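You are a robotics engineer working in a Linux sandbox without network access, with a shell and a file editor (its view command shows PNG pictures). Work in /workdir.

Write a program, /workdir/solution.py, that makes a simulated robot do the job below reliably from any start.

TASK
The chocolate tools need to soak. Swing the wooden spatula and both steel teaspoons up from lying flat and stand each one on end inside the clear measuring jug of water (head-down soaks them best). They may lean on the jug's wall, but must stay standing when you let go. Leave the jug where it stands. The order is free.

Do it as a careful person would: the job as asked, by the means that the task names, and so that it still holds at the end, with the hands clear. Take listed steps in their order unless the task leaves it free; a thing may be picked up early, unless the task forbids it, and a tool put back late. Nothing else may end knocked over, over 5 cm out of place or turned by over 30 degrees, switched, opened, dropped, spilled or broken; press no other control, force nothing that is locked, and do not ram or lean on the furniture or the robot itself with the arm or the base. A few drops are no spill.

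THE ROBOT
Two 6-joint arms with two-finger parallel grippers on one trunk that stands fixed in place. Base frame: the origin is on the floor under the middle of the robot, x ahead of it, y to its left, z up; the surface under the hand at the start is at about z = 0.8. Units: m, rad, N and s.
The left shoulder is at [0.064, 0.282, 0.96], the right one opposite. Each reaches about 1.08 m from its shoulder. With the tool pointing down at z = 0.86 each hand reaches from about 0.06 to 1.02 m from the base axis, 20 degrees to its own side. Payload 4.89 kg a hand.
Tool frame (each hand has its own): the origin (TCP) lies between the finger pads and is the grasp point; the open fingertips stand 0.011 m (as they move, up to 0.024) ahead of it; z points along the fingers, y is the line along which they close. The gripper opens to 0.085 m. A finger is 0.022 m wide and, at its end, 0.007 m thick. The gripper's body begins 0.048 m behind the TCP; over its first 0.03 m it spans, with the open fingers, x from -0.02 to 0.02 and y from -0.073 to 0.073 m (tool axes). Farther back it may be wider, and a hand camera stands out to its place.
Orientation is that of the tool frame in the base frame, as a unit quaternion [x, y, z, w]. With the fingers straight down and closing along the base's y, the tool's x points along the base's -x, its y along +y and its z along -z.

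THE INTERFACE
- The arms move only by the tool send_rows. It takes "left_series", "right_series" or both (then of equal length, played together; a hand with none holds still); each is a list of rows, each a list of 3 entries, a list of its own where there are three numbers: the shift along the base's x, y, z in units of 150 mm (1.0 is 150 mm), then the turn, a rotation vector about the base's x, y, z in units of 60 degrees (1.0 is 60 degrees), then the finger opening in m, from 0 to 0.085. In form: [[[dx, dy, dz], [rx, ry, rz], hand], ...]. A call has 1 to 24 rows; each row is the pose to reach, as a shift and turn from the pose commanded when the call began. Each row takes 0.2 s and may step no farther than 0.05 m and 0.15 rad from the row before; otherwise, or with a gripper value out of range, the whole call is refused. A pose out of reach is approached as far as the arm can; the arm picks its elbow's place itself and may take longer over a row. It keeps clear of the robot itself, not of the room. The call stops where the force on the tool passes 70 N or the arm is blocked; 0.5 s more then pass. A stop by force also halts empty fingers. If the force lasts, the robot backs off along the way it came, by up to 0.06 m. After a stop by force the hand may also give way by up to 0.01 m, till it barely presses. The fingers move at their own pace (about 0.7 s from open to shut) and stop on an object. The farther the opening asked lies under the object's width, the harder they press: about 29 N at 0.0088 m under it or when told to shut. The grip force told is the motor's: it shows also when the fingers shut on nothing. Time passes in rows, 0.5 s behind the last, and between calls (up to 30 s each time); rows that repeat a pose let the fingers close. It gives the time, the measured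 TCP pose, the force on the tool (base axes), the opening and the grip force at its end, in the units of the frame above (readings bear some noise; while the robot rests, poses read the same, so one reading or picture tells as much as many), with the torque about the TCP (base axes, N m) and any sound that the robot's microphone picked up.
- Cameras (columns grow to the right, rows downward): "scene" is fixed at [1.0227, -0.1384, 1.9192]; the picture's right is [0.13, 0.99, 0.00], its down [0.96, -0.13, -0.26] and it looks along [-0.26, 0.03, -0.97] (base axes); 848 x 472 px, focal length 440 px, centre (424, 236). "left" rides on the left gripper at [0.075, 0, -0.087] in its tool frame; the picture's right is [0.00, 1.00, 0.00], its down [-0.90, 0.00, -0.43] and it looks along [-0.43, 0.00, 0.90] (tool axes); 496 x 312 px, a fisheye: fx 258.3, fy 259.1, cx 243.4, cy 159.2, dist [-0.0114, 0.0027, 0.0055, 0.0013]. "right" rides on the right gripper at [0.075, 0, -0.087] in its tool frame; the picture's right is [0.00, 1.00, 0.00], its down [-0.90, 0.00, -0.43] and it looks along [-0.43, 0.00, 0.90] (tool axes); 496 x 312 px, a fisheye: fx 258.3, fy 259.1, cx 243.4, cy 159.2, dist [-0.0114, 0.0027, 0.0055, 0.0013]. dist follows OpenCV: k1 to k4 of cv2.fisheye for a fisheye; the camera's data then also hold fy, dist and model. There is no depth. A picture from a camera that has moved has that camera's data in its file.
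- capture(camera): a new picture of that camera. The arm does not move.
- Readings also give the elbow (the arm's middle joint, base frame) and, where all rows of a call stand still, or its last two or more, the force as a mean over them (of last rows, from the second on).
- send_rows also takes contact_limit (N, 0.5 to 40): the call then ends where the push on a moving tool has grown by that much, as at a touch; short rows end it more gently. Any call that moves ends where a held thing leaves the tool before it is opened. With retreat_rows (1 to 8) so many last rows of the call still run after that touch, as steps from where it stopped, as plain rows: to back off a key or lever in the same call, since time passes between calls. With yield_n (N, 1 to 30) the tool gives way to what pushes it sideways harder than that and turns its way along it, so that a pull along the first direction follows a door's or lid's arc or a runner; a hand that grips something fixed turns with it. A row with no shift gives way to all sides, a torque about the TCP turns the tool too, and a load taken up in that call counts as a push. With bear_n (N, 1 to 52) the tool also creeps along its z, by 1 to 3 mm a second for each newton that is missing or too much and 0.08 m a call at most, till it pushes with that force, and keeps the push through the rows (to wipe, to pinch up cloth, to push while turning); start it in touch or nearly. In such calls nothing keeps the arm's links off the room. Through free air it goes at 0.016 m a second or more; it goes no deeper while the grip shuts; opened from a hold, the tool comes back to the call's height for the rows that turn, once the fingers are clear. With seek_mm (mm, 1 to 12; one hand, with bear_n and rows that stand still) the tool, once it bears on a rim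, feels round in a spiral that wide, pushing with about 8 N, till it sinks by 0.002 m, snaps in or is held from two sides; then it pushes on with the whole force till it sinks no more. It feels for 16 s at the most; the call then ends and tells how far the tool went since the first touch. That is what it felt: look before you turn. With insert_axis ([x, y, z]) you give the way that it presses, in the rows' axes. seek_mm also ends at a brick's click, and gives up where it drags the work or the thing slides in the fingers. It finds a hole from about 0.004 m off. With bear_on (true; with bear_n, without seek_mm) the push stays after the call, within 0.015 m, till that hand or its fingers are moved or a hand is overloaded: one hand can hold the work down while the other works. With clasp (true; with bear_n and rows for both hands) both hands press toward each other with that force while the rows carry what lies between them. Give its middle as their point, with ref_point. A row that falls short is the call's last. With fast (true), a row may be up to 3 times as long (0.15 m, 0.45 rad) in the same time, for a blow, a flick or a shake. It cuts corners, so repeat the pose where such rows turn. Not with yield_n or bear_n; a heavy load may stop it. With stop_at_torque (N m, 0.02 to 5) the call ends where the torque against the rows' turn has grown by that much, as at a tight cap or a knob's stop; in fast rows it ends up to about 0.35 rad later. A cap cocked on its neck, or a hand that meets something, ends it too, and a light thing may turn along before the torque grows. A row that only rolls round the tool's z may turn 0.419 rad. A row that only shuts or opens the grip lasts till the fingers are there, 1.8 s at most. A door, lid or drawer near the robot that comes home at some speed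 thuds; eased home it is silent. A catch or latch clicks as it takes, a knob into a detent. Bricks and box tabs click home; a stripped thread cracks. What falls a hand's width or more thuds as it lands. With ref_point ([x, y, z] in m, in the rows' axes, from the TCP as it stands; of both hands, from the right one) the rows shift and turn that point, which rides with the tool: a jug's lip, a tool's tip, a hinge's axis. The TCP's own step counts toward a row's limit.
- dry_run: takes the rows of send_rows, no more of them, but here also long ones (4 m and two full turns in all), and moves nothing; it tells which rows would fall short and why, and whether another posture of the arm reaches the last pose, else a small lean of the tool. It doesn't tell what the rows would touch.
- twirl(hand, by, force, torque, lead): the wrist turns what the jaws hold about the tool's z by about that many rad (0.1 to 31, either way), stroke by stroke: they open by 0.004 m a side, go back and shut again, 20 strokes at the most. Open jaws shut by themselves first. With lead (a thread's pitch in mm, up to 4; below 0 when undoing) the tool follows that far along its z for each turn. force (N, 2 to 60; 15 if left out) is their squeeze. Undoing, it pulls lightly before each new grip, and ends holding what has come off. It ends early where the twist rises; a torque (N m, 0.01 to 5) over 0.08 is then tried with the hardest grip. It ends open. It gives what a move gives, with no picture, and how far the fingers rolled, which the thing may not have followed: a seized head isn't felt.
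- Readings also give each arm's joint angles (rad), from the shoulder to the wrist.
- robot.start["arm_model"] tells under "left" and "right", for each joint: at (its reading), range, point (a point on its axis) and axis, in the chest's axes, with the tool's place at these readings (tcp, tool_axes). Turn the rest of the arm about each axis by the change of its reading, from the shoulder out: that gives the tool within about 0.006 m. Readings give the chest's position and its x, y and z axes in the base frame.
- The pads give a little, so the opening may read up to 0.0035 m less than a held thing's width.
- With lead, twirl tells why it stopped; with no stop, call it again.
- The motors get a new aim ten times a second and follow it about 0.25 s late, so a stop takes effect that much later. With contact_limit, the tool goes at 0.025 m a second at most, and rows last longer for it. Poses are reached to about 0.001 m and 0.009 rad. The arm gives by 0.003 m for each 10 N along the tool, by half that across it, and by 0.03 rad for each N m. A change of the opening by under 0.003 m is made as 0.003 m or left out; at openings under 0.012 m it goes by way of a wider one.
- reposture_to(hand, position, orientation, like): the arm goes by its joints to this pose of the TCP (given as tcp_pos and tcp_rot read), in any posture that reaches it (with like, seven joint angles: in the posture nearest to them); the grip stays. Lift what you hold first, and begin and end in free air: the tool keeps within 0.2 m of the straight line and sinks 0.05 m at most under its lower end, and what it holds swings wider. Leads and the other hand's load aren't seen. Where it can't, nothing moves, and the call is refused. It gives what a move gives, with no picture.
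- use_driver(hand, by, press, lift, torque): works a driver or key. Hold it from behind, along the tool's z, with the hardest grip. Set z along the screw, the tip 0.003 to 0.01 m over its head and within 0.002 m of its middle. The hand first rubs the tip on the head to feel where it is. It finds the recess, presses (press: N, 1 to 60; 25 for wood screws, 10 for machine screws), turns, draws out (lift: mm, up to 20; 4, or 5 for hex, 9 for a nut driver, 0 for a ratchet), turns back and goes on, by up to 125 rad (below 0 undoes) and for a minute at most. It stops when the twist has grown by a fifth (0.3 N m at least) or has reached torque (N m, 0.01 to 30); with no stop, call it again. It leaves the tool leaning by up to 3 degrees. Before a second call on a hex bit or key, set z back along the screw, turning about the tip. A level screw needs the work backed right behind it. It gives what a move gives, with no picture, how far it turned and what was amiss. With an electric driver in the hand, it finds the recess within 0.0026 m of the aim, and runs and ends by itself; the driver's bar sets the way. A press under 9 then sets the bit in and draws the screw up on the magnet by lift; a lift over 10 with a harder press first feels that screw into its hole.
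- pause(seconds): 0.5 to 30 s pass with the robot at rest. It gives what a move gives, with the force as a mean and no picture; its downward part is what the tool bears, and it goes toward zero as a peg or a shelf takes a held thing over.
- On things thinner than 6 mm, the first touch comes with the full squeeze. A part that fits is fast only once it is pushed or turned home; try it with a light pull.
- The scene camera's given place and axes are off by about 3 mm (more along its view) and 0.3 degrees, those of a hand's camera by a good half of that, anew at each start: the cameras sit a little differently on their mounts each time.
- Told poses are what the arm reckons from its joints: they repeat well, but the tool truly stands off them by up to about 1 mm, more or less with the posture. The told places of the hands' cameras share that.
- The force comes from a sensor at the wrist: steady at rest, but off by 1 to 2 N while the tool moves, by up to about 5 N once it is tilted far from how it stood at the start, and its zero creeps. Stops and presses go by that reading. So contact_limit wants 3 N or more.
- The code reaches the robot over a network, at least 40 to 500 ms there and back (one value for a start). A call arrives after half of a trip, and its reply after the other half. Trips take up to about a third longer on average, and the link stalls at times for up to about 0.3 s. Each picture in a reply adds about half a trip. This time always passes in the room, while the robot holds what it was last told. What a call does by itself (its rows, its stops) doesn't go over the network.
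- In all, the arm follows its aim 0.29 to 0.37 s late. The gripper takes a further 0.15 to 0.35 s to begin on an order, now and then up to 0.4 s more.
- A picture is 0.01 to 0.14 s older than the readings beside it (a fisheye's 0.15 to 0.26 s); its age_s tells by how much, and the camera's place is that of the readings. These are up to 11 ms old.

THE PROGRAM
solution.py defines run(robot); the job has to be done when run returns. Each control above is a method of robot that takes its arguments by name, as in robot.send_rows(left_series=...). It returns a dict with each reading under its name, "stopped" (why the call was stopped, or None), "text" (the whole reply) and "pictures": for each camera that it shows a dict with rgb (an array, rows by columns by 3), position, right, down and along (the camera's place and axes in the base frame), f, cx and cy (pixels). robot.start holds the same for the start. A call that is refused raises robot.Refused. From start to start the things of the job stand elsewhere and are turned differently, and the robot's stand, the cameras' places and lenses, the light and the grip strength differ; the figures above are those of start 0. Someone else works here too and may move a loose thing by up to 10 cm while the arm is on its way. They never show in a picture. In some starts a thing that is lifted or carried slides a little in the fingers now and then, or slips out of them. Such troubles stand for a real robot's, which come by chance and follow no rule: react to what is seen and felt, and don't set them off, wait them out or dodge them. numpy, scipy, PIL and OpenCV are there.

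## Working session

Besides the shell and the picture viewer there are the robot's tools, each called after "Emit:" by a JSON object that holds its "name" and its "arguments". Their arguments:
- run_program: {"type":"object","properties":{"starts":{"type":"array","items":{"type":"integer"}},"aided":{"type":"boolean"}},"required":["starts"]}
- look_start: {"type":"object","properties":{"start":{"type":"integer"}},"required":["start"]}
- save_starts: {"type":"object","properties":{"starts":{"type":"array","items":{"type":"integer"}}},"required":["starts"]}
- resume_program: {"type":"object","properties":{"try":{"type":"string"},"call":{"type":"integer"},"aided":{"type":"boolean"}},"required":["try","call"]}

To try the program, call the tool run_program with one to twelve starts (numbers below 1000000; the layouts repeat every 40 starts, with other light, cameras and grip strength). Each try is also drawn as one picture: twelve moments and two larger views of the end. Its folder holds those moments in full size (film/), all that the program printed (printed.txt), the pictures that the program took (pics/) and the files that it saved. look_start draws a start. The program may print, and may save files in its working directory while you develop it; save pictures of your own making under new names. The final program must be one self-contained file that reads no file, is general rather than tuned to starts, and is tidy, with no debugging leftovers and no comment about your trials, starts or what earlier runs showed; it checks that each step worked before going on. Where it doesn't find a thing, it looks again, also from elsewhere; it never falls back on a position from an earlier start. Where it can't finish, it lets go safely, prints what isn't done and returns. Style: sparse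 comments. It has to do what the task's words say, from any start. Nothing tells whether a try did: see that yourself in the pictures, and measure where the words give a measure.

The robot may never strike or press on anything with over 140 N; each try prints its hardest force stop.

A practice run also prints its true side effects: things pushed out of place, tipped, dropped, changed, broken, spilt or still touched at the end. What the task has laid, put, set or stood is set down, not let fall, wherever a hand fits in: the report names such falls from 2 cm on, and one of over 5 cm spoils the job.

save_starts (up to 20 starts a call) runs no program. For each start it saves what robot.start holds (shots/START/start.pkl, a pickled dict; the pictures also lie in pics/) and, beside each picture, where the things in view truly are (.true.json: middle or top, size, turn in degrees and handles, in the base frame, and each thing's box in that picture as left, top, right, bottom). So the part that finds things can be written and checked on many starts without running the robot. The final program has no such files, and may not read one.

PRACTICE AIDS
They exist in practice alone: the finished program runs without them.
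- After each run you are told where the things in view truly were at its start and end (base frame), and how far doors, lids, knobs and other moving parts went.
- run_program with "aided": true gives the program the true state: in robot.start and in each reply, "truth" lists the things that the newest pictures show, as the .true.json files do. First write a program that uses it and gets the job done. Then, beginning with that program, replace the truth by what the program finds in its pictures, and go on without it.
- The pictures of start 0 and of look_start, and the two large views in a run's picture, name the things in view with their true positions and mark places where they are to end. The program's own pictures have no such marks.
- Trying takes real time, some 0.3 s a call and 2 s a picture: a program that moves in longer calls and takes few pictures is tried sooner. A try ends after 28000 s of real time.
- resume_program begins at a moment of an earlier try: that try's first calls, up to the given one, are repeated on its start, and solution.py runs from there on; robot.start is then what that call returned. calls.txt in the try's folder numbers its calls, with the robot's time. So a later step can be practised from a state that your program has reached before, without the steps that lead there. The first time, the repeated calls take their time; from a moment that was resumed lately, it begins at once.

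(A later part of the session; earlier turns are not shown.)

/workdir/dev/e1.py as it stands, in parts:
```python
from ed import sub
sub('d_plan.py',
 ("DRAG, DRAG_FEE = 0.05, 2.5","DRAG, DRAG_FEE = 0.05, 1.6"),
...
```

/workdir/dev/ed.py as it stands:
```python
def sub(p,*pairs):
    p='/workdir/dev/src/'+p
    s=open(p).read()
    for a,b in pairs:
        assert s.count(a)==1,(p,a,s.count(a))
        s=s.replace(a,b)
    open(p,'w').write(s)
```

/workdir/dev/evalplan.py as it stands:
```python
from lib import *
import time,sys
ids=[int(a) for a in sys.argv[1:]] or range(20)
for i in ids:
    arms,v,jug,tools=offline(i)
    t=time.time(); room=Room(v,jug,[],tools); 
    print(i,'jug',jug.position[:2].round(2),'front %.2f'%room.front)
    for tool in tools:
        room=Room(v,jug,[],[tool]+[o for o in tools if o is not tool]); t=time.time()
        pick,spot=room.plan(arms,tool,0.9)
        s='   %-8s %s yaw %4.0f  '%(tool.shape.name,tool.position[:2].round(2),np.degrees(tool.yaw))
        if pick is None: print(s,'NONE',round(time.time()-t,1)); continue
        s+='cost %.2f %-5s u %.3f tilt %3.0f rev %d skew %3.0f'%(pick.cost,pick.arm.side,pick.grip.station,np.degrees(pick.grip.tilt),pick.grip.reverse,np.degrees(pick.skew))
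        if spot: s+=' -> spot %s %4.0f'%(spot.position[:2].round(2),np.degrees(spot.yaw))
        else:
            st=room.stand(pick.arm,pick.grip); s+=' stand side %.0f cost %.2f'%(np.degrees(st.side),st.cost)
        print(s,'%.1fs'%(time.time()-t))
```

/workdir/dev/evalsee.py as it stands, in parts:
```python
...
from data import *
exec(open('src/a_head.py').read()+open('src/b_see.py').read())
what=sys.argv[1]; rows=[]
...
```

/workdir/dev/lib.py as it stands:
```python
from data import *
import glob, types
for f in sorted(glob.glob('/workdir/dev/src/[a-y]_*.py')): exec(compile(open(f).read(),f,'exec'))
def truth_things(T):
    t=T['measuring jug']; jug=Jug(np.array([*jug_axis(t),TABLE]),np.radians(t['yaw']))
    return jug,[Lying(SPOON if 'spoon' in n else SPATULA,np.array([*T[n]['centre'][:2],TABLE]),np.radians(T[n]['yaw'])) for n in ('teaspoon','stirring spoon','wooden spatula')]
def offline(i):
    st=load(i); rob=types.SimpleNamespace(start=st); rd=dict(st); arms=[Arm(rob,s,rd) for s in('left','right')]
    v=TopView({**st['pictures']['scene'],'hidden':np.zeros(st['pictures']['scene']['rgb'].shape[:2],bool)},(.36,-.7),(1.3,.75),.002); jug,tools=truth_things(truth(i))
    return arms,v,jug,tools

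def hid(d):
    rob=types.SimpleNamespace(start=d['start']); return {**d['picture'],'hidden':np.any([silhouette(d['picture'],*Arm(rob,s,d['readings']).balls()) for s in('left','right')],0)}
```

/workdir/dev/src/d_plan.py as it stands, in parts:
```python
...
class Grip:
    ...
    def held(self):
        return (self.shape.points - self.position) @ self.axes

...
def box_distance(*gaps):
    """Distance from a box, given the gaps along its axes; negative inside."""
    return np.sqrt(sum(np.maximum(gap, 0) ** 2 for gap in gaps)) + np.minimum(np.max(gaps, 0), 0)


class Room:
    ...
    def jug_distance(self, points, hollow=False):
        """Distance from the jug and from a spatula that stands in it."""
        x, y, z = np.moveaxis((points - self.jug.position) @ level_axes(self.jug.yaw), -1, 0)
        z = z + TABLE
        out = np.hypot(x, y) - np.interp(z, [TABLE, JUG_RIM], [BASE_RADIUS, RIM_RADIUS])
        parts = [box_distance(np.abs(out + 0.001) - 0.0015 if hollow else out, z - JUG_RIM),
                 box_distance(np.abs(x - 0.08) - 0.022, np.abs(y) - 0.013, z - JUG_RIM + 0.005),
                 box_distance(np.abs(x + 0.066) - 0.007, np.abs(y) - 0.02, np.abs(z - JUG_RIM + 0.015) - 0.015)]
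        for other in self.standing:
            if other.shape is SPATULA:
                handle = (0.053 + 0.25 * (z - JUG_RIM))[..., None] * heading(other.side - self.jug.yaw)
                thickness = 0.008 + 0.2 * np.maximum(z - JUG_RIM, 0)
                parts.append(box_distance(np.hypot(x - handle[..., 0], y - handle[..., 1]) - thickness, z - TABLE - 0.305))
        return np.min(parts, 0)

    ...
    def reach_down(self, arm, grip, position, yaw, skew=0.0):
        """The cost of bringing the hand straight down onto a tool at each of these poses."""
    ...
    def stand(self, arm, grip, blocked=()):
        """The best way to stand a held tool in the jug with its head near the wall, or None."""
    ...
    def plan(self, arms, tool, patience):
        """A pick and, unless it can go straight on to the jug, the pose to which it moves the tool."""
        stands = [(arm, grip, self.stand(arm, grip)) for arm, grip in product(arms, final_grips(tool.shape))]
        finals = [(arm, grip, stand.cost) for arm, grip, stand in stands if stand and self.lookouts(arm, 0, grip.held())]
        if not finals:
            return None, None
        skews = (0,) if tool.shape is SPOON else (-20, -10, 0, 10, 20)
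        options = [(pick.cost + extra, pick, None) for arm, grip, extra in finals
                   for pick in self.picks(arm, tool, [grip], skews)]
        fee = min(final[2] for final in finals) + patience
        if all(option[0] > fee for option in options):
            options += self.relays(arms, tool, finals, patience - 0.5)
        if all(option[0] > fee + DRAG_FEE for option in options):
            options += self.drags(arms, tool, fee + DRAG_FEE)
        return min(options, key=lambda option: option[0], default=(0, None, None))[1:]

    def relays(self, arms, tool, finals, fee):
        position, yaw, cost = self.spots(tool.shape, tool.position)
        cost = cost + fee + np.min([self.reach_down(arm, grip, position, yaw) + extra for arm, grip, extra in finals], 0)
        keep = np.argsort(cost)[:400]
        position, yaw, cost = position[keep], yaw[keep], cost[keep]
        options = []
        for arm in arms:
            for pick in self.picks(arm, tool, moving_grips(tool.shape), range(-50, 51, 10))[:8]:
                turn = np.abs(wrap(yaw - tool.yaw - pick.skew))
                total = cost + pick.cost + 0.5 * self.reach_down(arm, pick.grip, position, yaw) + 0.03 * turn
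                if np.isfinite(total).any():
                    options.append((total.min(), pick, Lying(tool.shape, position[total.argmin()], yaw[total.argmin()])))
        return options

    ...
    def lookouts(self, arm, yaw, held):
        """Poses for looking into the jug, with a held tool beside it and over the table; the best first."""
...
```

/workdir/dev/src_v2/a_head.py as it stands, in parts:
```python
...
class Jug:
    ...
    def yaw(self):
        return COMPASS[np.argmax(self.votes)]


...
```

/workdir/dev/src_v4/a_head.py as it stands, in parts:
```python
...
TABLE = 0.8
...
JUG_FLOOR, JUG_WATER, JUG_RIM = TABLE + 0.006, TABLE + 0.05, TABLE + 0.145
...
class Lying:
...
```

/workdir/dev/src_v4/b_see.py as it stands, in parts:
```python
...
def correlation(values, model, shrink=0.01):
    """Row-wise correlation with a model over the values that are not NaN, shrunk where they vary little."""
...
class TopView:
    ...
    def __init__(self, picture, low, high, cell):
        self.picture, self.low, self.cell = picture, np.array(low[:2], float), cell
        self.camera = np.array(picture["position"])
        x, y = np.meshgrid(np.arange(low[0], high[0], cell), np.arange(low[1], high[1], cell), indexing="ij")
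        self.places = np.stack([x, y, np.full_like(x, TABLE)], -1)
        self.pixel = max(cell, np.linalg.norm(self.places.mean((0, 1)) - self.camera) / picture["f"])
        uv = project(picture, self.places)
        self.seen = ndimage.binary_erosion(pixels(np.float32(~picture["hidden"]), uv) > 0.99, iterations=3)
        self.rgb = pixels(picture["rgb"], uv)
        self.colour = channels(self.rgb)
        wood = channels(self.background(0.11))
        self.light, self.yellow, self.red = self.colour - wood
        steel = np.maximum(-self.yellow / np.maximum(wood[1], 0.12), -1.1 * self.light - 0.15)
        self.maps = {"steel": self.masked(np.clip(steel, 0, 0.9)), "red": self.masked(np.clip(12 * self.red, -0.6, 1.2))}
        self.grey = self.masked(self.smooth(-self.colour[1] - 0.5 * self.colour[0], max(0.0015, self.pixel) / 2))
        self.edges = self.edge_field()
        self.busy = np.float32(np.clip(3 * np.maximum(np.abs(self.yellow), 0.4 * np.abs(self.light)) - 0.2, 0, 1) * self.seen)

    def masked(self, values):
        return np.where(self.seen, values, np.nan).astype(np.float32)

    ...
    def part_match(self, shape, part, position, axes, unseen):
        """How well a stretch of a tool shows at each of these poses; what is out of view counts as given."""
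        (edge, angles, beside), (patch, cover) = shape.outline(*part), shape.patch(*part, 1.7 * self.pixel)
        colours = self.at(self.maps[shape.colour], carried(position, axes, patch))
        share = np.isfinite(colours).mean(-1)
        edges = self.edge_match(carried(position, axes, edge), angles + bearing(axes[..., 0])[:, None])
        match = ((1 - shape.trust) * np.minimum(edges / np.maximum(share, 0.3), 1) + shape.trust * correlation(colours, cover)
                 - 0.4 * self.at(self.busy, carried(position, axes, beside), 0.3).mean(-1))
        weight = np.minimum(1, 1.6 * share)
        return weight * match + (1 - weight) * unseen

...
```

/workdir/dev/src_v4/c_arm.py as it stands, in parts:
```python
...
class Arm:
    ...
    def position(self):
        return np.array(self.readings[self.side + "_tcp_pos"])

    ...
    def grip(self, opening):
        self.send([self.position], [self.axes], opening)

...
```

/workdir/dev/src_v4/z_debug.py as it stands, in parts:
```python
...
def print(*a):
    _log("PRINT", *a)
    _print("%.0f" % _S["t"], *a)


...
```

```bash
cd /workdir/dev; cat > e2.py <<'EOF'
from ed import sub
sub('b_see.py',
 ("""        self.maps = {"steel": self.masked(np.clip(steel, 0, 0.9)), "red": self.masked(np.clip(12 * self.red, -0.6, 1.2))}
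""","""        self.maps = {"steel": self.masked(np.clip(steel, 0, 0.9)),
                     "red": self.masked(np.clip(12 * self.red, -0.6, 1.2))}
"""),
 ("""        self.busy = np.float32(np.clip(3 * np.maximum(np.abs(self.yellow), 0.4 * np.abs(self.light)) - 0.2, 0, 1) * self.seen)
""","""        oddness = np.maximum(np.abs(self.yellow), 0.4 * np.abs(self.light))
        self.busy = np.float32(np.clip(3 * oddness - 0.2, 0, 1) * self.seen)
"""),
 ("""        match = ((1 - shape.trust) * np.minimum(edges / np.maximum(share, 0.3), 1) + shape.trust * correlation(colours, cover)
""","""        match = ((1 - shape.trust) * np.minimum(edges / np.maximum(share, 0.3), 1)
                 + shape.trust * correlation(colours, cover)
"""))
sub('d_plan.py',
 ("""                thickness = 0.008 + 0.2 * np.maximum(z - JUG_RIM, 0)
                parts.append(box_distance(np.hypot(x - handle[..., 0], y - handle[..., 1]) - thickness, z - TABLE - 0.305))
""","""                off = np.hypot(x - handle[..., 0], y - handle[..., 1]) - 0.008 - 0.2 * np.maximum(z - JUG_RIM, 0)
                parts.append(box_distance(off, z - TABLE - 0.305))
"""),
 ("""        finals = [(arm, grip, stand.cost) for arm, grip, stand in stands if stand and self.lookouts(arm, 0, grip.held())]
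""","""        finals = [(arm, grip, stand.cost) for arm, grip, stand in stands
                  if stand and self.lookouts(arm, 0, grip.held())]
"""),
 ("""        cost = cost + fee + np.min([self.reach_down(arm, grip, position, yaw) + extra for arm, grip, extra in finals], 0)
""","""        cost += fee + np.min([self.reach_down(arm, grip, position, yaw) + extra for arm, grip, extra in finals], 0)
"""),
 ("""                    options.append((total.min(), pick, Lying(tool.shape, position[total.argmin()], yaw[total.argmin()])))
""","""                    best = total.argmin()
                    options.append((total[best], pick, Lying(tool.shape, position[best], yaw[best])))
"""))
EOF
python e2.py; awk 'length>120{print FILENAME": "FNR": "length}' src/[a-y]_*.py; ./build.sh; OMP_NUM_THREADS=1 python evalplan.py 0 1 2 3 4 5 6 7 8 9 10 11 12 13 14 15 16 17 18 19 2>&1 | grep -v "^[0-9]" | awk '{print}' | sort -k8 | cut -c1-150 | tail -70
```

```text
1387 ../solution.py
   teaspoon [ 0.96 -0.2 ] yaw  162  cost 0.10 right u 0.003 tilt -15 rev 0 skew   0 -> spot [ 0.74 -0.36]  120 1.7s
   teaspoon [ 0.95 -0.1 ] yaw   21  cost 0.25 right u -0.012 tilt -15 rev 1 skew   0 -> spot [ 0.68 -0.32]   60 1.9s
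   spatula  [0.57 0.1 ] yaw  -90  cost 0.00 left  u -0.035 tilt  50 rev 0 skew   0 stand side 140 cost 0.01 0.0s
   spatula  [0.75 0.3 ] yaw  -23  cost 0.00 left  u -0.035 tilt  50 rev 0 skew   0 stand side 340 cost 0.01 0.1s
   teaspoon [ 0.92 -0.26] yaw   30  cost 0.01 right u -0.033 tilt  56 rev 0 skew   0 stand side 10 cost 0.05 0.1s
   teaspoon [ 0.99 -0.21] yaw   32  cost 0.02 right u -0.033 tilt  56 rev 0 skew   0 stand side 0 cost 0.05 0.1s
   teaspoon [ 0.9  -0.22] yaw  -12  cost 0.04 right u -0.003 tilt   0 rev 0 skew   0 -> spot [ 0.68 -0.28]  340 2.0s
   teaspoon [ 0.96 -0.14] yaw  165  cost 0.10 right u 0.046 tilt  15 rev 0 skew -96 -> spot [ 0.92 -0.11]  165 2.3s
   teaspoon [ 0.86 -0.19] yaw   31  cost 0.16 right u -0.012 tilt   0 rev 0 skew  10 -> spot [ 0.69 -0.44]   40 2.3s
   teaspoon [ 1.   -0.16] yaw -176  cost 0.17 right u 0.003 tilt -25 rev 0 skew   0 -> spot [ 0.68 -0.4 ]  220 1.4s
   teaspoon [ 0.96 -0.22] yaw -131  cost 0.22 right u 0.003 tilt -15 rev 0 skew -10 -> spot [ 0.73 -0.28]  120 1.4s
   teaspoon [ 0.96 -0.19] yaw  -95  cost 0.24 right u 0.003 tilt -25 rev 0 skew -10 -> spot [ 0.73 -0.48]   20 1.5s
   teaspoon [1.03 0.2 ] yaw    3  cost 0.25 left  u -0.003 tilt -32 rev 1 skew   0 -> spot [0.73 0.16]   60 1.4s
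   teaspoon [ 1.03 -0.15] yaw   13  cost 0.25 right u -0.003 tilt -32 rev 1 skew   0 -> spot [ 0.69 -0.36]   60 1.6s
   teaspoon [ 0.94 -0.15] yaw  146  cost 0.29 right u -0.012 tilt -15 rev 0 skew  10 -> spot [ 0.78 -0.2 ]  120 1.6s
   teaspoon [ 1.05 -0.11] yaw  176  cost 0.37 right u 0.046 tilt  56 rev 0 skew -108 -> spot [ 1.01 -0.14]  176 1.8s
   teaspoon [ 1.08 -0.22] yaw    5  cost 0.38 right u 0.003 tilt -40 rev 1 skew  10 -> spot [ 0.73 -0.32]   40 1.6s
   teaspoon [ 1.04 -0.11] yaw  -58  cost 0.38 right u 0.046 tilt  56 rev 0 skew  96 -> spot [ 1.   -0.14]  -58 1.8s
   teaspoon [ 1.06 -0.24] yaw  170  cost 0.43 right u 0.003 tilt -32 rev 0 skew  20 -> spot [ 0.75 -0.32]   40 1.4s
   teaspoon [ 1.11 -0.27] yaw -162  cost 0.44 right u 0.003 tilt  48 rev 1 skew   0 -> spot [ 0.8  -0.24]  280 1.4s
   spatula  [0.73 0.1 ] yaw  127  cost 0.54 right u -0.035 tilt  40 rev 0 skew -10 stand side 10 cost 0.01 0.1s
   teaspoon [ 1.02 -0.16] yaw  -73  cost 1.19 right u 0.003 tilt -40 rev 0 skew -40 -> spot [ 0.74 -0.36]  240 1.6s
   teaspoon [ 1.   -0.12] yaw  -51  cost 1.24 right u -0.003 tilt -32 rev 1 skew  30 -> spot [ 0.68 -0.28]  340 1.8s
   teaspoon [ 1.05 -0.16] yaw  -33  cost 1.28 right u 0.046 tilt  56 rev 0 skew  84 -> spot [ 1.02 -0.2 ]  -33 1.9s
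   teaspoon [1.08 0.1 ] yaw -173  cost 1.44 left  u 0.003 tilt  48 rev 1 skew -30 -> spot [0.72 0.28]  300 1.3s
   teaspoon [0.9  0.18] yaw   14  cost 0.34 left  u -0.003 tilt   0 rev 0 skew   0 -> spot [0.61 0.28]  100 2.3s
   teaspoon [0.82 0.16] yaw -111  cost 0.04 left  u -0.003 tilt   0 rev 0 skew   0 -> spot [0.68 0.2 ]  260 1.1s
   teaspoon [0.88 0.17] yaw  175  cost 0.04 left  u -0.003 tilt   0 rev 0 skew   0 -> spot [0.73 0.16]  260 1.5s
   teaspoon [0.85 0.32] yaw  -54  cost 0.04 left  u -0.003 tilt   0 rev 0 skew   0 -> spot [0.73 0.24]   60 1.1s
   teaspoon [0.99 0.16] yaw  -40  cost 0.20 left  u -0.003 tilt -25 rev 1 skew   0 -> spot [0.69 0.16]  300 1.3s
   teaspoon [0.97 0.15] yaw  -63  cost 0.20 left  u -0.003 tilt -25 rev 1 skew   0 -> spot [0.74 0.36]  300 1.5s
   teaspoon [0.9  0.08] yaw -151  cost 0.19 left  u -0.012 tilt -15 rev 0 skew   0 -> spot [0.69 0.16]  240 1.9s
   teaspoon [1.   0.15] yaw -149  cost 0.56 left  u -0.012 tilt -32 rev 0 skew -20 -> spot [0.73 0.28]  240 1.6s
   teaspoon [1.06 0.21] yaw    3  cost 0.31 left  u -0.012 tilt -32 rev 1 skew   0 -> spot [0.65 0.16]  300 1.5s
   teaspoon [0.93 0.12] yaw   15  cost 2.13 left  u -0.033 tilt  51 rev 0 skew   0 stand side 330 cost 0.13 2.3s
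   teaspoon [1.02 0.25] yaw  -19  cost 0.05 left  u -0.033 tilt  51 rev 0 skew   0 stand side 330 cost 0.28 0.0s
   teaspoon [0.87 0.12] yaw  -51  cost 0.00 left  u -0.033 tilt  56 rev 0 skew   0 stand side 320 cost 0.05 0.1s
   teaspoon [0.96 0.09] yaw  -40  cost 0.00 left  u -0.033 tilt  56 rev 0 skew   0 stand side 330 cost 0.05 0.0s
   teaspoon [0.84 0.16] yaw  -39  cost 0.00 left  u -0.033 tilt  56 rev 0 skew   0 stand side 330 cost 0.05 0.1s
   spatula  [0.74 0.29] yaw -171  cost 0.40 left  u -0.035 tilt  30 rev 0 skew  10 stand side 140 cost 0.01 0.1s
   spatula  [0.59 0.14] yaw  111  cost 0.17 left  u -0.035 tilt  40 rev 0 skew   0 stand side 320 cost 0.01 0.1s
   spatula  [0.65 0.33] yaw -144  cost 0.17 left  u -0.035 tilt  40 rev 0 skew   0 stand side 320 cost 0.01 0.1s
   spatula  [0.62 0.42] yaw  -86  cost 0.11 left  u -0.035 tilt  50 rev 0 skew   0 stand side 140 cost 0.01 0.1s
   spatula  [0.76 0.15] yaw   22  cost 0.04 left  u -0.035 tilt  50 rev 0 skew   0 stand side 150 cost 0.01 0.1s
   spatula  [0.73 0.24] yaw  -69  cost 0.00 left  u -0.035 tilt  50 rev 0 skew   0 stand side 170 cost 0.02 0.0s
   spatula  [0.71 0.17] yaw  -74  cost 0.00 left  u -0.035 tilt  50 rev 0 skew   0 stand side 320 cost 0.01 0.0s
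   spatula  [0.81 0.17] yaw -109  cost 0.00 left  u -0.035 tilt  50 rev 0 skew   0 stand side 330 cost 0.01 0.0s
   spatula  [0.66 0.28] yaw  -25  cost 0.30 left  u -0.035 tilt  50 rev 0 skew   0 stand side 330 cost 0.01 0.1s
   spatula  [0.67 0.15] yaw  -75  cost 0.00 left  u -0.035 tilt  50 rev 0 skew   0 stand side 330 cost 0.01 0.1s
   spatula  [0.67 0.16] yaw -107  cost 0.00 left  u -0.035 tilt  50 rev 0 skew   0 stand side 330 cost 0.01 0.1s
   spatula  [0.68 0.17] yaw  -54  cost 0.15 left  u -0.035 tilt  50 rev 0 skew   0 stand side 330 cost 0.01 0.1s
   spatula  [0.74 0.14] yaw -144  cost 0.47 left  u -0.035 tilt  50 rev 0 skew  20 stand side 150 cost 0.01 0.1s
   spatula  [0.75 0.21] yaw   27  cost 0.07 left  u -0.035 tilt  50 rev 0 skew -10 stand side 330 cost 0.01 0.1s
   teaspoon [1.06 0.12] yaw   32  cost 0.86 left  u 0.003 tilt  48 rev 0 skew -20 -> spot [0.75 0.24]  260 1.5s
   teaspoon [0.98 0.18] yaw -165  cost 0.17 left  u 0.003 tilt -25 rev 0 skew   0 -> spot [0.78 0.12]   60 1.3s
   teaspoon [1.03 0.12] yaw  173  cost 0.27 left  u 0.003 tilt -40 rev 0 skew   0 -> spot [0.66 0.12]   80 1.5s
   teaspoon [1.08 0.18] yaw -124  cost 0.32 left  u 0.046 tilt  48 rev 0 skew  84 -> spot [1.03 0.18] -124 1.7s
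   spatula  [0.68 0.25] yaw   93  cost 0.08 right u -0.035 tilt  50 rev 0 skew   0 stand side 0 cost 0.01 0.1s
   spatula  [0.73 0.19] yaw   51  cost 0.01 right u -0.035 tilt  50 rev 0 skew   0 stand side 10 cost 0.01 0.1s
   spatula  [0.73 0.35] yaw    1  cost 0.12 right u -0.035 tilt  50 rev 0 skew  10 stand side 20 cost 0.01 0.1s
```

```bash
cd /workdir/dev; OMP_NUM_THREADS=1 python evalplan.py 2>&1 | awk '/^[0-9]/{id=$1} /u 0.046|cost [12]\./{print id, $0}' | cut -c1-150
```

```text
1    teaspoon [1.08 0.18] yaw -124  cost 0.32 left  u 0.046 tilt  48 rev 0 skew  84 -> spot [1.03 0.18] -124 1.7s
2    teaspoon [ 1.02 -0.16] yaw  -73  cost 1.19 right u 0.003 tilt -40 rev 0 skew -40 -> spot [ 0.74 -0.36]  240 1.1s
3    teaspoon [ 1.05 -0.16] yaw  -33  cost 1.28 right u 0.046 tilt  56 rev 0 skew  84 -> spot [ 1.02 -0.2 ]  -33 1.2s
5    teaspoon [ 0.96 -0.14] yaw  165  cost 0.10 right u 0.046 tilt  15 rev 0 skew -96 -> spot [ 0.92 -0.11]  165 1.7s
7    teaspoon [0.93 0.12] yaw   15  cost 2.13 left  u -0.033 tilt  51 rev 0 skew   0 stand side 330 cost 0.13 2.8s
10    teaspoon [ 1.04 -0.11] yaw  -58  cost 0.38 right u 0.046 tilt  56 rev 0 skew  96 -> spot [ 1.   -0.14]  -58 1.2s
12    teaspoon [ 1.   -0.12] yaw  -51  cost 1.24 right u -0.003 tilt -32 rev 1 skew  30 -> spot [ 0.68 -0.28]  340 1.3s
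16    teaspoon [1.08 0.1 ] yaw -173  cost 1.44 left  u 0.003 tilt  48 rev 1 skew -30 -> spot [0.72 0.28]  300 1.5s
19    teaspoon [ 1.05 -0.11] yaw  176  cost 0.37 right u 0.046 tilt  56 rev 0 skew -108 -> spot [ 1.01 -0.14]  176 2.1s
```

Emit:
{"name": "run_program", "arguments": {"starts": [81,83,85,87,90,99,92,96,82,93,97,80], "aided": true}}

```text
start 81: the program ran to its end; ended at 601 s after 367 calls; force stops 0; side effects: none; picture: runs/019_start81/film.png
truly, at the start (base frame, m): stirring spoon middle [1.082, 0.175, 0.807], turned -124.0 degrees; measuring jug middle [0.775, 0.019, 0.872], turned -139.0 degrees; teaspoon middle [0.942, -0.148, 0.807], turned 146.0 degrees; wooden spatula middle [0.746, 0.299, 0.806], turned -23.0 degrees
truly, at the end (base frame, m): stirring spoon middle [0.773, -0.004, 0.872], turned 70.0 degrees; measuring jug middle [0.775, 0.019, 0.872], turned -139.0 degrees; teaspoon middle [0.821, 0.029, 0.872], turned -177.0 degrees; wooden spatula middle [0.751, 0.067, 0.95], turned -47.0 degrees
276 Trying again: the teaspoon has rolled in the fingers
360 Trying again: the teaspoon has rolled in the fingers
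442 Trying again: the teaspoon has rolled in the fingers
601 The spatula and both teaspoons stand in the jug.

start 83: the program ran to its end; ended at 878 s after 455 calls; force stops 0; side effects: none; picture: runs/019_start83/film.png
truly, at the start (base frame, m): stirring spoon middle [0.85, 0.317, 0.807], turned -54.0 degrees; measuring jug middle [0.746, -0.274, 0.872], turned 82.0 degrees; teaspoon middle [1.05, -0.157, 0.807], turned -33.0 degrees; wooden spatula middle [0.622, 0.422, 0.806], turned -86.0 degrees
truly, at the end (base frame, m): stirring spoon middle [0.78, -0.291, 0.872], turned 170.0 degrees; measuring jug middle [0.746, -0.274, 0.872], turned 82.0 degrees; teaspoon middle [0.725, -0.257, 0.872], turned -61.0 degrees; wooden spatula middle [0.712, -0.33, 0.949], turned 60.0 degrees
truly, parts that move: ink pad lid turns from 0 (shut) to 178 (open) degrees: 178 at the start, 178 to 178 on the way, 178 at the end
398 Trying again: the teaspoon has rolled in the fingers
490 Trying again: the teaspoon has rolled in the fingers
583 Trying again: the teaspoon has rolled in the fingers
877 The spatula and both teaspoons stand in the jug.

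start 85: the program ran to its end; ended at 856 s after 439 calls; force stops 0; side effects: none; picture: runs/019_start85/film.png
truly, at the start (base frame, m): stirring spoon middle [0.979, 0.176, 0.807], turned -165.0 degrees; measuring jug middle [0.816, -0.284, 0.872], turned -74.0 degrees; teaspoon middle [0.964, -0.135, 0.807], turned 165.0 degrees; wooden spatula middle [0.679, 0.247, 0.806], turned 93.0 degrees
truly, at the end (base frame, m): stirring spoon middle [0.809, -0.307, 0.872], turned 79.0 degrees; measuring jug middle [0.816, -0.284, 0.872], turned -74.0 degrees; teaspoon middle [0.848, -0.268, 0.872], turned -179.0 degrees; wooden spatula middle [0.766, -0.245, 0.95], turned -28.0 degrees
43 Trying again: missed the teaspoon
189 Trying again: the right hand did not arrive (stopped in row 3 (right hand): the held thing left the tool; the commanded pose is now the measured one)
235 Trying again: the left hand did not arrive (stopped in row 3 (left hand): the held thing left the tool; the commanded pose is now the measured one)
354 Trying again: the teaspoon has rolled in the fingers
495 Trying again: the right hand did not arrive (stopped in row 3 (right hand): the held thing left the tool; the commanded pose is now the measured one)
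544 Trying again: the right hand did not arrive (stopped in row 5 (right hand): the held thing left the tool; the commanded pose is now the measured one)
677 Trying again: the teaspoon has rolled in the fingers
855 The spatula and both teaspoons stand in the jug.

start 87: the program ran to its end; ended at 269 s after 162 calls; force stops 0; side effects: none; picture: runs/019_start87/film.png
truly, at the start (base frame, m): stirring spoon middle [0.932, 0.118, 0.807], turned 15.0 degrees; measuring jug middle [0.732, -0.101, 0.872], turned 89.0 degrees; teaspoon middle [0.902, -0.216, 0.807], turned -12.0 degrees; wooden spatula middle [0.676, 0.17, 0.806], turned -54.0 degrees
truly, at the end (base frame, m): stirring spoon middle [0.764, -0.132, 0.872], turned 141.0 degrees; measuring jug middle [0.732, -0.101, 0.872], turned 89.0 degrees; teaspoon middle [0.734, -0.077, 0.872], turned -65.0 degrees; wooden spatula middle [0.686, -0.133, 0.941], turned 25.0 degrees
268 The spatula and both teaspoons stand in the jug.

start 90: the program ran to its end; ended at 393 s after 254 calls; force stops 0; side effects: none; picture: runs/019_start90/film.png
truly, at the start (base frame, m): stirring spoon middle [1.024, 0.247, 0.807], turned -19.0 degrees; measuring jug middle [0.826, -0.117, 0.872], turned 80.0 degrees; teaspoon middle [1.042, -0.11, 0.807], turned -58.0 degrees; wooden spatula middle [0.759, 0.153, 0.806], turned 22.0 degrees
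truly, at the end (base frame, m): stirring spoon middle [0.809, -0.1, 0.872], turned -77.0 degrees; measuring jug middle [0.826, -0.117, 0.872], turned 80.0 degrees; teaspoon middle [0.858, -0.123, 0.872], turned -166.0 degrees; wooden spatula middle [0.792, -0.174, 0.95], turned 53.0 degrees
36 Trying again: missed the teaspoon
392 The spatula and both teaspoons stand in the jug.

start 99: the program ran to its end; ended at 423 s after 285 calls; force stops 0; side effects: none; picture: runs/019_start99/film.png
truly, at the start (base frame, m): stirring spoon middle [0.883, 0.166, 0.807], turned 175.0 degrees; measuring jug middle [0.731, -0.095, 0.872], turned -124.0 degrees; teaspoon middle [1.052, -0.113, 0.807], turned 176.0 degrees; wooden spatula middle [0.731, 0.353, 0.806], turned 1.0 degrees
truly, at the end (base frame, m): stirring spoon middle [0.773, -0.103, 0.872], turned 149.0 degrees; measuring jug middle [0.731, -0.095, 0.872], turned -124.0 degrees; teaspoon middle [0.731, -0.048, 0.871], turned -80.0 degrees; wooden spatula middle [0.693, -0.107, 0.95], turned 34.0 degrees
35 Trying again: the left hand did not arrive (stopped in row 3 (left hand): the held thing left the tool; the commanded pose is now the measured one)
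65 Trying again: missed the teaspoon
104 Trying again: the left hand did not arrive (stopped in row 11 (left hand): the held thing left the tool; the commanded pose is now the measured one)
174 Trying again: the right hand did not arrive (stopped in row 7 (right hand): the held thing left the tool; the commanded pose is now the measured one)
212 Trying again: the right hand did not arrive (stopped in row 3 (right hand): the held thing left the tool; the commanded pose is now the measured one)
244 Trying again: the right hand did not arrive (stopped in row 5 (right hand): the held thing left the tool; the commanded pose is now the measured one)
423 The spatula and both teaspoons stand in the jug.

start 92: the program ran to its end; ended at 324 s after 215 calls; force stops 0; side effects: none; picture: runs/019_start92/film.png
truly, at the start (base frame, m): stirring spoon middle [1.056, 0.214, 0.807], turned 3.0 degrees; measuring jug middle [0.669, -0.052, 0.872], turned 25.0 degrees; teaspoon middle [1.001, -0.117, 0.807], turned -51.0 degrees; wooden spatula middle [0.664, 0.284, 0.806], turned -25.0 degrees
truly, at the end (base frame, m): stirring spoon middle [0.649, -0.092, 0.872], turned 81.0 degrees; measuring jug middle [0.669, -0.052, 0.872], turned 25.0 degrees; teaspoon middle [0.688, -0.045, 0.872], turned -158.0 degrees; wooden spatula middle [0.615, -0.027, 0.95], turned -39.0 degrees
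253 Trying again: the left hand did not arrive (stopped in row 3 (left hand): the held thing left the tool; the commanded pose is now the measured one)
324 The spatula and both teaspoons stand in the jug.

start 96: the program ran to its end; ended at 606 s after 345 calls; force stops 0; side effects: none; picture: runs/019_start96/film.png
truly, at the start (base frame, m): stirring spoon middle [1.084, 0.099, 0.807], turned -173.0 degrees; measuring jug middle [0.732, -0.158, 0.872], turned 1.0 degrees; teaspoon middle [0.923, -0.26, 0.807], turned 30.0 degrees; wooden spatula middle [0.729, 0.096, 0.806], turned 127.0 degrees
truly, at the end (base frame, m): stirring spoon middle [0.717, -0.193, 0.872], turned 91.0 degrees; measuring jug middle [0.732, -0.158, 0.872], turned 1.0 degrees; teaspoon middle [0.751, -0.153, 0.872], turned -169.0 degrees; wooden spatula middle [0.68, -0.122, 0.951], turned -46.0 degrees
104 Trying again: the left hand did not arrive (stopped in row 3 (left hand): the held thing left the tool; the commanded pose is now the measured one)
143 Trying again: the right hand did not arrive (stopped in row 3 (right hand): the held thing left the tool; the commanded pose is now the measured one)
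281 Trying again: the teaspoon has rolled in the fingers
369 Trying again: the teaspoon has rolled in the fingers
439 Trying again: the teaspoon has rolled in the fingers
605 The spatula and both teaspoons stand in the jug.

start 82: the program ran to its end; ended at 339 s after 239 calls; force stops 0; side effects: none; picture: runs/019_start82/film.png
truly, at the start (base frame, m): stirring spoon middle [0.971, 0.15, 0.807], turned -63.0 degrees; measuring jug middle [0.692, -0.068, 0.872], turned 45.0 degrees; teaspoon middle [1.016, -0.16, 0.807], turned -73.0 degrees; wooden spatula middle [0.749, 0.212, 0.806], turned 27.0 degrees
truly, at the end (base frame, m): stirring spoon middle [0.67, -0.114, 0.872], turned 60.0 degrees; measuring jug middle [0.692, -0.068, 0.872], turned 45.0 degrees; teaspoon middle [0.714, -0.066, 0.872], turned -154.0 degrees; wooden spatula middle [0.641, -0.047, 0.95], turned -40.0 degrees
truly, parts that move: ink pad lid turns from 0 (shut) to 178 (open) degrees: 178 at the start, 178 to 178 on the way, 178 at the end
171 Trying again: the left hand did not arrive (stopped in row 3 (left hand): the held thing left the tool; the commanded pose is now the measured one)
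339 The spatula and both teaspoons stand in the jug.

start 93: the program ran to its end; ended at 277 s after 161 calls; force stops 0; side effects: none; picture: runs/019_start93/film.png
truly, at the start (base frame, m): stirring spoon middle [0.868, 0.117, 0.807], turned -51.0 degrees; measuring jug middle [0.653, -0.205, 0.872], turned -50.0 degrees; teaspoon middle [1.109, -0.274, 0.807], turned -162.0 degrees; wooden spatula middle [0.711, 0.174, 0.806], turned -74.0 degrees
truly, at the end (base frame, m): stirring spoon middle [0.628, -0.229, 0.872], turned 60.0 degrees; measuring jug middle [0.653, -0.205, 0.872], turned -50.0 degrees; teaspoon middle [0.68, -0.188, 0.872], turned -161.0 degrees; wooden spatula middle [0.595, -0.177, 0.95], turned -16.0 degrees
truly, parts that move: ink pad lid turns from 0 (shut) to 178 (open) degrees: 178 at the start, 178 to 178 on the way, 178 at the end
276 The spatula and both teaspoons stand in the jug.

start 97: the program ran to its end; ended at 530 s after 364 calls; force stops 0; side effects: none; picture: runs/019_start97/film.png
truly, at the start (base frame, m): stirring spoon middle [1.032, 0.199, 0.807], turned 3.0 degrees; measuring jug middle [0.729, -0.281, 0.872], turned 88.0 degrees; teaspoon middle [0.96, -0.191, 0.807], turned -95.0 degrees; wooden spatula middle [0.741, 0.293, 0.806], turned -171.0 degrees
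truly, at the end (base frame, m): stirring spoon middle [0.712, -0.264, 0.872], turned -57.0 degrees; measuring jug middle [0.729, -0.281, 0.872], turned 88.0 degrees; teaspoon middle [0.763, -0.297, 0.872], turned 179.0 degrees; wooden spatula middle [0.697, -0.337, 0.95], turned 53.0 degrees
72 Trying again: the right hand did not arrive (stopped in row 3 (right hand): the held thing left the tool; the commanded pose is now the measured one)
109 Trying again: the right hand did not arrive (stopped in row 8 (right hand): the held thing left the tool; the commanded pose is now the measured one)
140 Trying again: the right hand did not arrive (stopped in row 4 (right hand): the held thing left the tool; the commanded pose is now the measured one)
327 Trying again: the right hand did not arrive (stopped in row 3 (right hand): the held thing left the tool; the commanded pose is now the measured one)
358 Trying again: the right hand did not arrive (stopped in row 3 (right hand): the held thing left the tool; the commanded pose is now the measured one)
530 The spatula and both teaspoons stand in the jug.

start 80: the program ran to its end; ended at 532 s after 327 calls; force stops 0; side effects: none; picture: runs/019_start80/film.png
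truly, at the start (base frame, m): stirring spoon middle [1.002, 0.149, 0.807], turned -149.0 degrees; measuring jug middle [0.713, -0.133, 0.872], turned 130.0 degrees; teaspoon middle [1.075, -0.215, 0.807], turned 5.0 degrees; wooden spatula middle [0.738, 0.145, 0.806], turned -145.0 degrees
truly, at the end (base frame, m): stirring spoon middle [0.72, -0.181, 0.871], turned 89.0 degrees; measuring jug middle [0.713, -0.133, 0.872], turned 130.0 degrees; teaspoon middle [0.756, -0.14, 0.872], turned -179.0 degrees; wooden spatula middle [0.683, -0.112, 0.952], turned -43.0 degrees
76 Trying again: the left hand did not arrive (stopped in row 3 (left hand): the held thing left the tool; the commanded pose is now the measured one)
180 Trying again: the teaspoon has rolled in the fingers
304 Trying again: the left hand did not arrive (stopped in row 3 (left hand): the held thing left the tool; the commanded pose is now the measured one)
346 Trying again: the teaspoon does not get down to the jug's floor
461 Trying again: the fingers did not meet the table
532 The spatula and both teaspoons stand in the jug.
```

```bash
cd /workdir; cat > dev/t18.py <<'EOF'
import sys,glob,re
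tot={}
for r in sys.argv[1:]:
  for d in sorted(glob.glob(f'/workdir/runs/{r}*')):
    plan=None; out=[]; L=open(d+'/log.txt').read().splitlines()
    ev=None
    for i,l in enumerate(L):
        if ' PLAN ' in l and 'Grip' in l: plan=re.search(r'Grip\((.*?) c[\d.]+\), (\w+)',l)
        m=re.search(r'rows pick_up . 1 (\[.*?\]) gap (0\.0(0\d*|1[0-4]\d*)?) ',l)
        if m and (i+1<len(L)) and ('rows pick_up' not in L[i+1] or ' 3 [' in L[i+1]):
            ev=[l.split()[0],plan.group(1),'final' if plan.group(2)=='None' else 'relay','gap',m.group(2)]; out.append(ev)
        if ev is not None and 'left the tool' in l and 'rows' in l:
            ev.append('DROP +%.1fs %s'%(float(l.split()[0])-float(ev[0]),re.search(r'rows (\S+) . \d+ (\[.*?\])',l).groups()))
        if ev is not None and 'PRINT Trying' in l and 'left the tool' not in l: ev.append(l.split('again: ')[1][:30])
    print(d[14:])
    for e in out: print('    ',*e)
EOF
python dev/t18.py 019
```

```text
019_start80
     39.8 left u0.003 tilt-32 rev0 skew-10 relay gap 0.0064
     74.5 left u-0.033 tilt56 rev0 skew0 final gap 0.0081 DROP +1.7s ('pick_up', '[0.754, 0.3176, 0.8528]')
     112.4 right u0.003 tilt-40 rev1 skew10 relay gap 0.006
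     151.7 right u-0.033 tilt56 rev0 skew0 final gap 0.0081 the teaspoon has rolled in the
     232.6 right u-0.033 tilt56 rev0 skew0 final gap 0.0085
     300.4 left u-0.033 tilt56 rev0 skew0 final gap 0.0081 DROP +3.6s ('pick_up', '[0.7501, 0.3229, 0.9224]')
     333.2 left u-0.033 tilt56 rev0 skew0 final gap 0.0088 the teaspoon does not get down
     394.0 left u-0.033 tilt56 rev0 skew0 final gap 0.0088 the fingers did not meet the t
     491.1 left u-0.035 tilt40 rev0 skew0 final gap 0.012
019_start81
     39.0 right u-0.012 tilt-15 rev0 skew10 relay gap 0.0029
     75.9 right u-0.033 tilt56 rev0 skew0 final gap 0.0079
     201.7 left u0.003 tilt40 rev1 skew-40 relay gap 0.0032
     245.9 left u-0.033 tilt51 rev0 skew0 final gap 0.0079 the teaspoon has rolled in the
     329.8 left u-0.033 tilt56 rev0 skew0 final gap 0.0079 the teaspoon has rolled in the
     412.4 left u-0.033 tilt56 rev0 skew0 final gap 0.0076 the teaspoon has rolled in the
     494.1 left u-0.033 tilt56 rev0 skew0 final gap 0.0079
     562.0 left u-0.035 tilt50 rev0 skew0 final gap 0.0121
019_start82
     39.5 right u-0.012 tilt48 rev1 skew-40 relay gap 0.0032
     80.9 right u-0.003 tilt0 rev0 skew0 relay gap 0.0065
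     109.2 right u-0.033 tilt56 rev0 skew0 final gap 0.008
     167.7 left u-0.003 tilt-25 rev1 skew0 relay gap 0.006 DROP +2.9s ('pick_up', '[0.9678, 0.1503, 0.9269]')
     201.4 left u-0.012 tilt-25 rev1 skew0 relay gap 0.0068
     241.3 right u-0.033 tilt56 rev0 skew0 final gap 0.0083
     306.0 left u-0.035 tilt50 rev0 skew0 final gap 0.0121
019_start83
     84.5 left u-0.012 tilt0 rev0 skew0 relay gap 0.0073
     143.1 right u-0.033 tilt56 rev0 skew0 final gap 0.0083
     318.7 right u-0.012 tilt-25 rev1 skew40 relay gap 0.0031
     370.2 right u-0.033 tilt51 rev0 skew0 final gap 0.0081 the teaspoon has rolled in the
     462.5 right u-0.033 tilt56 rev0 skew0 final gap 0.0081 the teaspoon has rolled in the
     555.6 right u-0.033 tilt51 rev0 skew0 final gap 0.0081 the teaspoon has rolled in the
     645.3 left u-0.012 tilt0 rev1 skew0 relay gap 0.0073
     696.4 right u-0.033 tilt56 rev0 skew0 final gap 0.0083
     772.2 left u0.030 tilt0 rev0 skew0 relay gap 0.0112
     830.0 right u-0.035 tilt50 rev0 skew0 final gap 0.012
019_start85
     43.3 left u0.003 tilt-25 rev0 skew0 relay gap 0.0 missed the teaspoon
     84.6 right u0.003 tilt-15 rev0 skew10 relay gap 0.0032
     142.1 right u-0.003 tilt0 rev1 skew0 relay gap 0.0068
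     187.0 right u-0.033 tilt56 rev0 skew0 final gap 0.008 DROP +2.2s ('pick_up', '[0.7447, -0.1121, 0.8521]')
     230.6 left u0.003 tilt-40 rev0 skew-20 relay gap 0.0032 DROP +4.2s ('pick_up', '[1.0304, 0.1452, 0.9241]')
     276.1 left u0.003 tilt-40 rev0 skew-30 relay gap 0.0032
     325.4 right u-0.033 tilt56 rev0 skew0 final gap 0.008 the teaspoon has rolled in the
     413.4 right u-0.033 tilt51 rev0 skew0 final gap 0.008
     492.9 right u-0.033 tilt51 rev0 skew0 final gap 0.008 DROP +2.3s ('pick_up', '[0.7662, 0.2283, 0.8536]')
     537.4 right u-0.033 tilt51 rev0 skew0 final gap 0.008 DROP +6.9s ('put_in/look_at_jug/go', '[0.7559, 0.0818, 0.9744]')
     597.0 left u-0.003 tilt0 rev0 skew0 relay gap 0.0065
     648.2 right u-0.033 tilt56 rev0 skew0 final gap 0.008 the teaspoon has rolled in the
     738.9 right u-0.033 tilt56 rev0 skew0 final gap 0.008
     812.7 right u-0.035 tilt50 rev0 skew0 final gap 0.012
019_start87
     43.9 left u-0.033 tilt51 rev0 skew0 final gap 0.008
     117.8 right u-0.003 tilt0 rev0 skew0 relay gap 0.0066
     159.9 right u-0.033 tilt56 rev0 skew0 final gap 0.0084
     228.4 left u-0.035 tilt50 rev0 skew0 final gap 0.0119
019_start90
     36.3 left u-0.003 tilt-25 rev1 skew0 relay gap 0.0 missed the teaspoon
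     146.3 right u-0.012 tilt48 rev1 skew-40 relay gap 0.003
     190.1 right u-0.033 tilt56 rev0 skew0 final gap 0.008
     251.7 left u-0.030 tilt-40 rev1 skew0 relay gap 0.0084
     289.5 right u-0.033 tilt56 rev0 skew0 final gap 0.008
     357.7 right u-0.035 tilt50 rev0 skew-10 final gap 0.0122
019_start92
     38.4 right u-0.003 tilt-32 rev1 skew30 relay gap 0.0032
     80.4 right u-0.033 tilt56 rev0 skew0 final gap 0.0084
     145.7 left u0.003 tilt-40 rev1 skew0 relay gap 0.006
     183.3 left u-0.033 tilt56 rev0 skew0 final gap 0.008
     251.4 left u-0.035 tilt50 rev0 skew0 final gap 0.012 DROP +1.4s ('pick_up', '[0.6224, 0.3034, 0.8538]')
     285.0 left u-0.035 tilt50 rev0 skew0 final gap 0.012
019_start93
     40.0 right u0.003 tilt48 rev1 skew0 relay gap 0.006
     87.5 right u-0.033 tilt56 rev0 skew0 final gap 0.0084
     160.2 left u-0.033 tilt56 rev0 skew0 final gap 0.0079
     234.5 left u-0.035 tilt50 rev0 skew0 final gap 0.012
019_start96
     47.4 left u0.003 tilt48 rev1 skew-30 relay gap 0.0032
     101.7 left u-0.033 tilt56 rev0 skew0 final gap 0.0081 DROP +2.2s ('pick_up', '[0.7583, 0.2441, 0.8524]')
     139.2 right u-0.033 tilt51 rev0 skew0 final gap 0.0084 DROP +3.6s ('pick_up', '[0.8827, -0.2871, 0.9233]')
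     176.4 right u-0.033 tilt51 rev0 skew0 final gap 0.0084
     248.8 left u-0.033 tilt51 rev0 skew0 final gap 0.0081 the teaspoon has rolled in the
     336.5 left u-0.033 tilt56 rev0 skew0 final gap 0.0081 the teaspoon has rolled in the
     421.7 left u-0.033 tilt51 rev0 skew0 final gap 0.0076 the teaspoon has rolled in the
     485.9 left u-0.033 tilt56 rev0 skew0 final gap 0.0081
     559.6 right u-0.035 tilt40 rev0 skew0 final gap 0.0119
019_start97
     34.0 left u-0.012 tilt-25 rev1 skew0 relay gap 0.0066
     70.1 right u-0.033 tilt56 rev0 skew0 final gap 0.0082 DROP +1.4s ('pick_up', '[0.7017, 0.1171, 0.8525]')
     103.9 right u-0.033 tilt56 rev0 skew0 final gap 0.0082 DROP +5.0s ('put_in/look_at_jug/go', '[0.6984, 0.004, 0.9786]')
     136.2 right u-0.033 tilt51 rev0 skew0 final gap 0.0082 DROP +4.3s ('put_in/look_at_jug/go', '[0.6941, -0.0882, 0.951]')
     171.2 right u0.003 tilt-25 rev0 skew-10 relay gap 0.0066
     207.7 right u-0.033 tilt56 rev0 skew0 final gap 0.0082
     289.2 left u-0.003 tilt0 rev0 skew0 relay gap 0.0062
     325.3 right u-0.033 tilt56 rev0 skew0 final gap 0.0082 DROP +1.5s ('pick_up', '[0.6667, -0.003, 0.8528]')
     356.9 right u-0.033 tilt56 rev0 skew0 final gap 0.0082 DROP +1.3s ('pick_up', '[0.6653, -0.0043, 0.8532]')
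     389.0 right u-0.033 tilt56 rev0 skew0 final gap 0.0082
     453.0 left u0.030 tilt0 rev0 skew0 relay gap 0.0113
     494.0 right u-0.035 tilt50 rev0 skew0 final gap 0.0121
019_start99
     33.8 left u-0.003 tilt0 rev0 skew0 relay gap 0.0063 DROP +1.4s ('pick_up', '[0.8837, 0.1659, 0.854]')
     65.0 left u-0.003 tilt0 rev0 skew0 relay gap 0.0 missed the teaspoon
     98.6 left u0.003 tilt-15 rev0 skew0 relay gap 0.0063 DROP +5.5s ('lay_down/go', '[0.7291, 0.1552, 0.9266]')
     169.0 right u0.003 tilt-40 rev0 skew30 relay gap 0.0032 DROP +4.6s ('lay_down/go', '[0.8802, -0.2253, 0.9264]')
     205.0 right u0.003 tilt-15 rev0 skew10 relay gap 0.0028 DROP +6.9s ('lay_down', '[0.7322, -0.3608, 0.8567]')
     240.0 right u-0.033 tilt56 rev0 skew0 final gap 0.008 DROP +4.1s ('put_in/look_at_jug/go', '[0.7775, -0.3609, 0.9945]')
     271.0 left u-0.033 tilt56 rev0 skew0 final gap 0.0088
     327.3 right u-0.033 tilt56 rev0 skew0 final gap 0.0088
     388.8 right u-0.035 tilt50 rev0 skew10 final gap 0.0119
```

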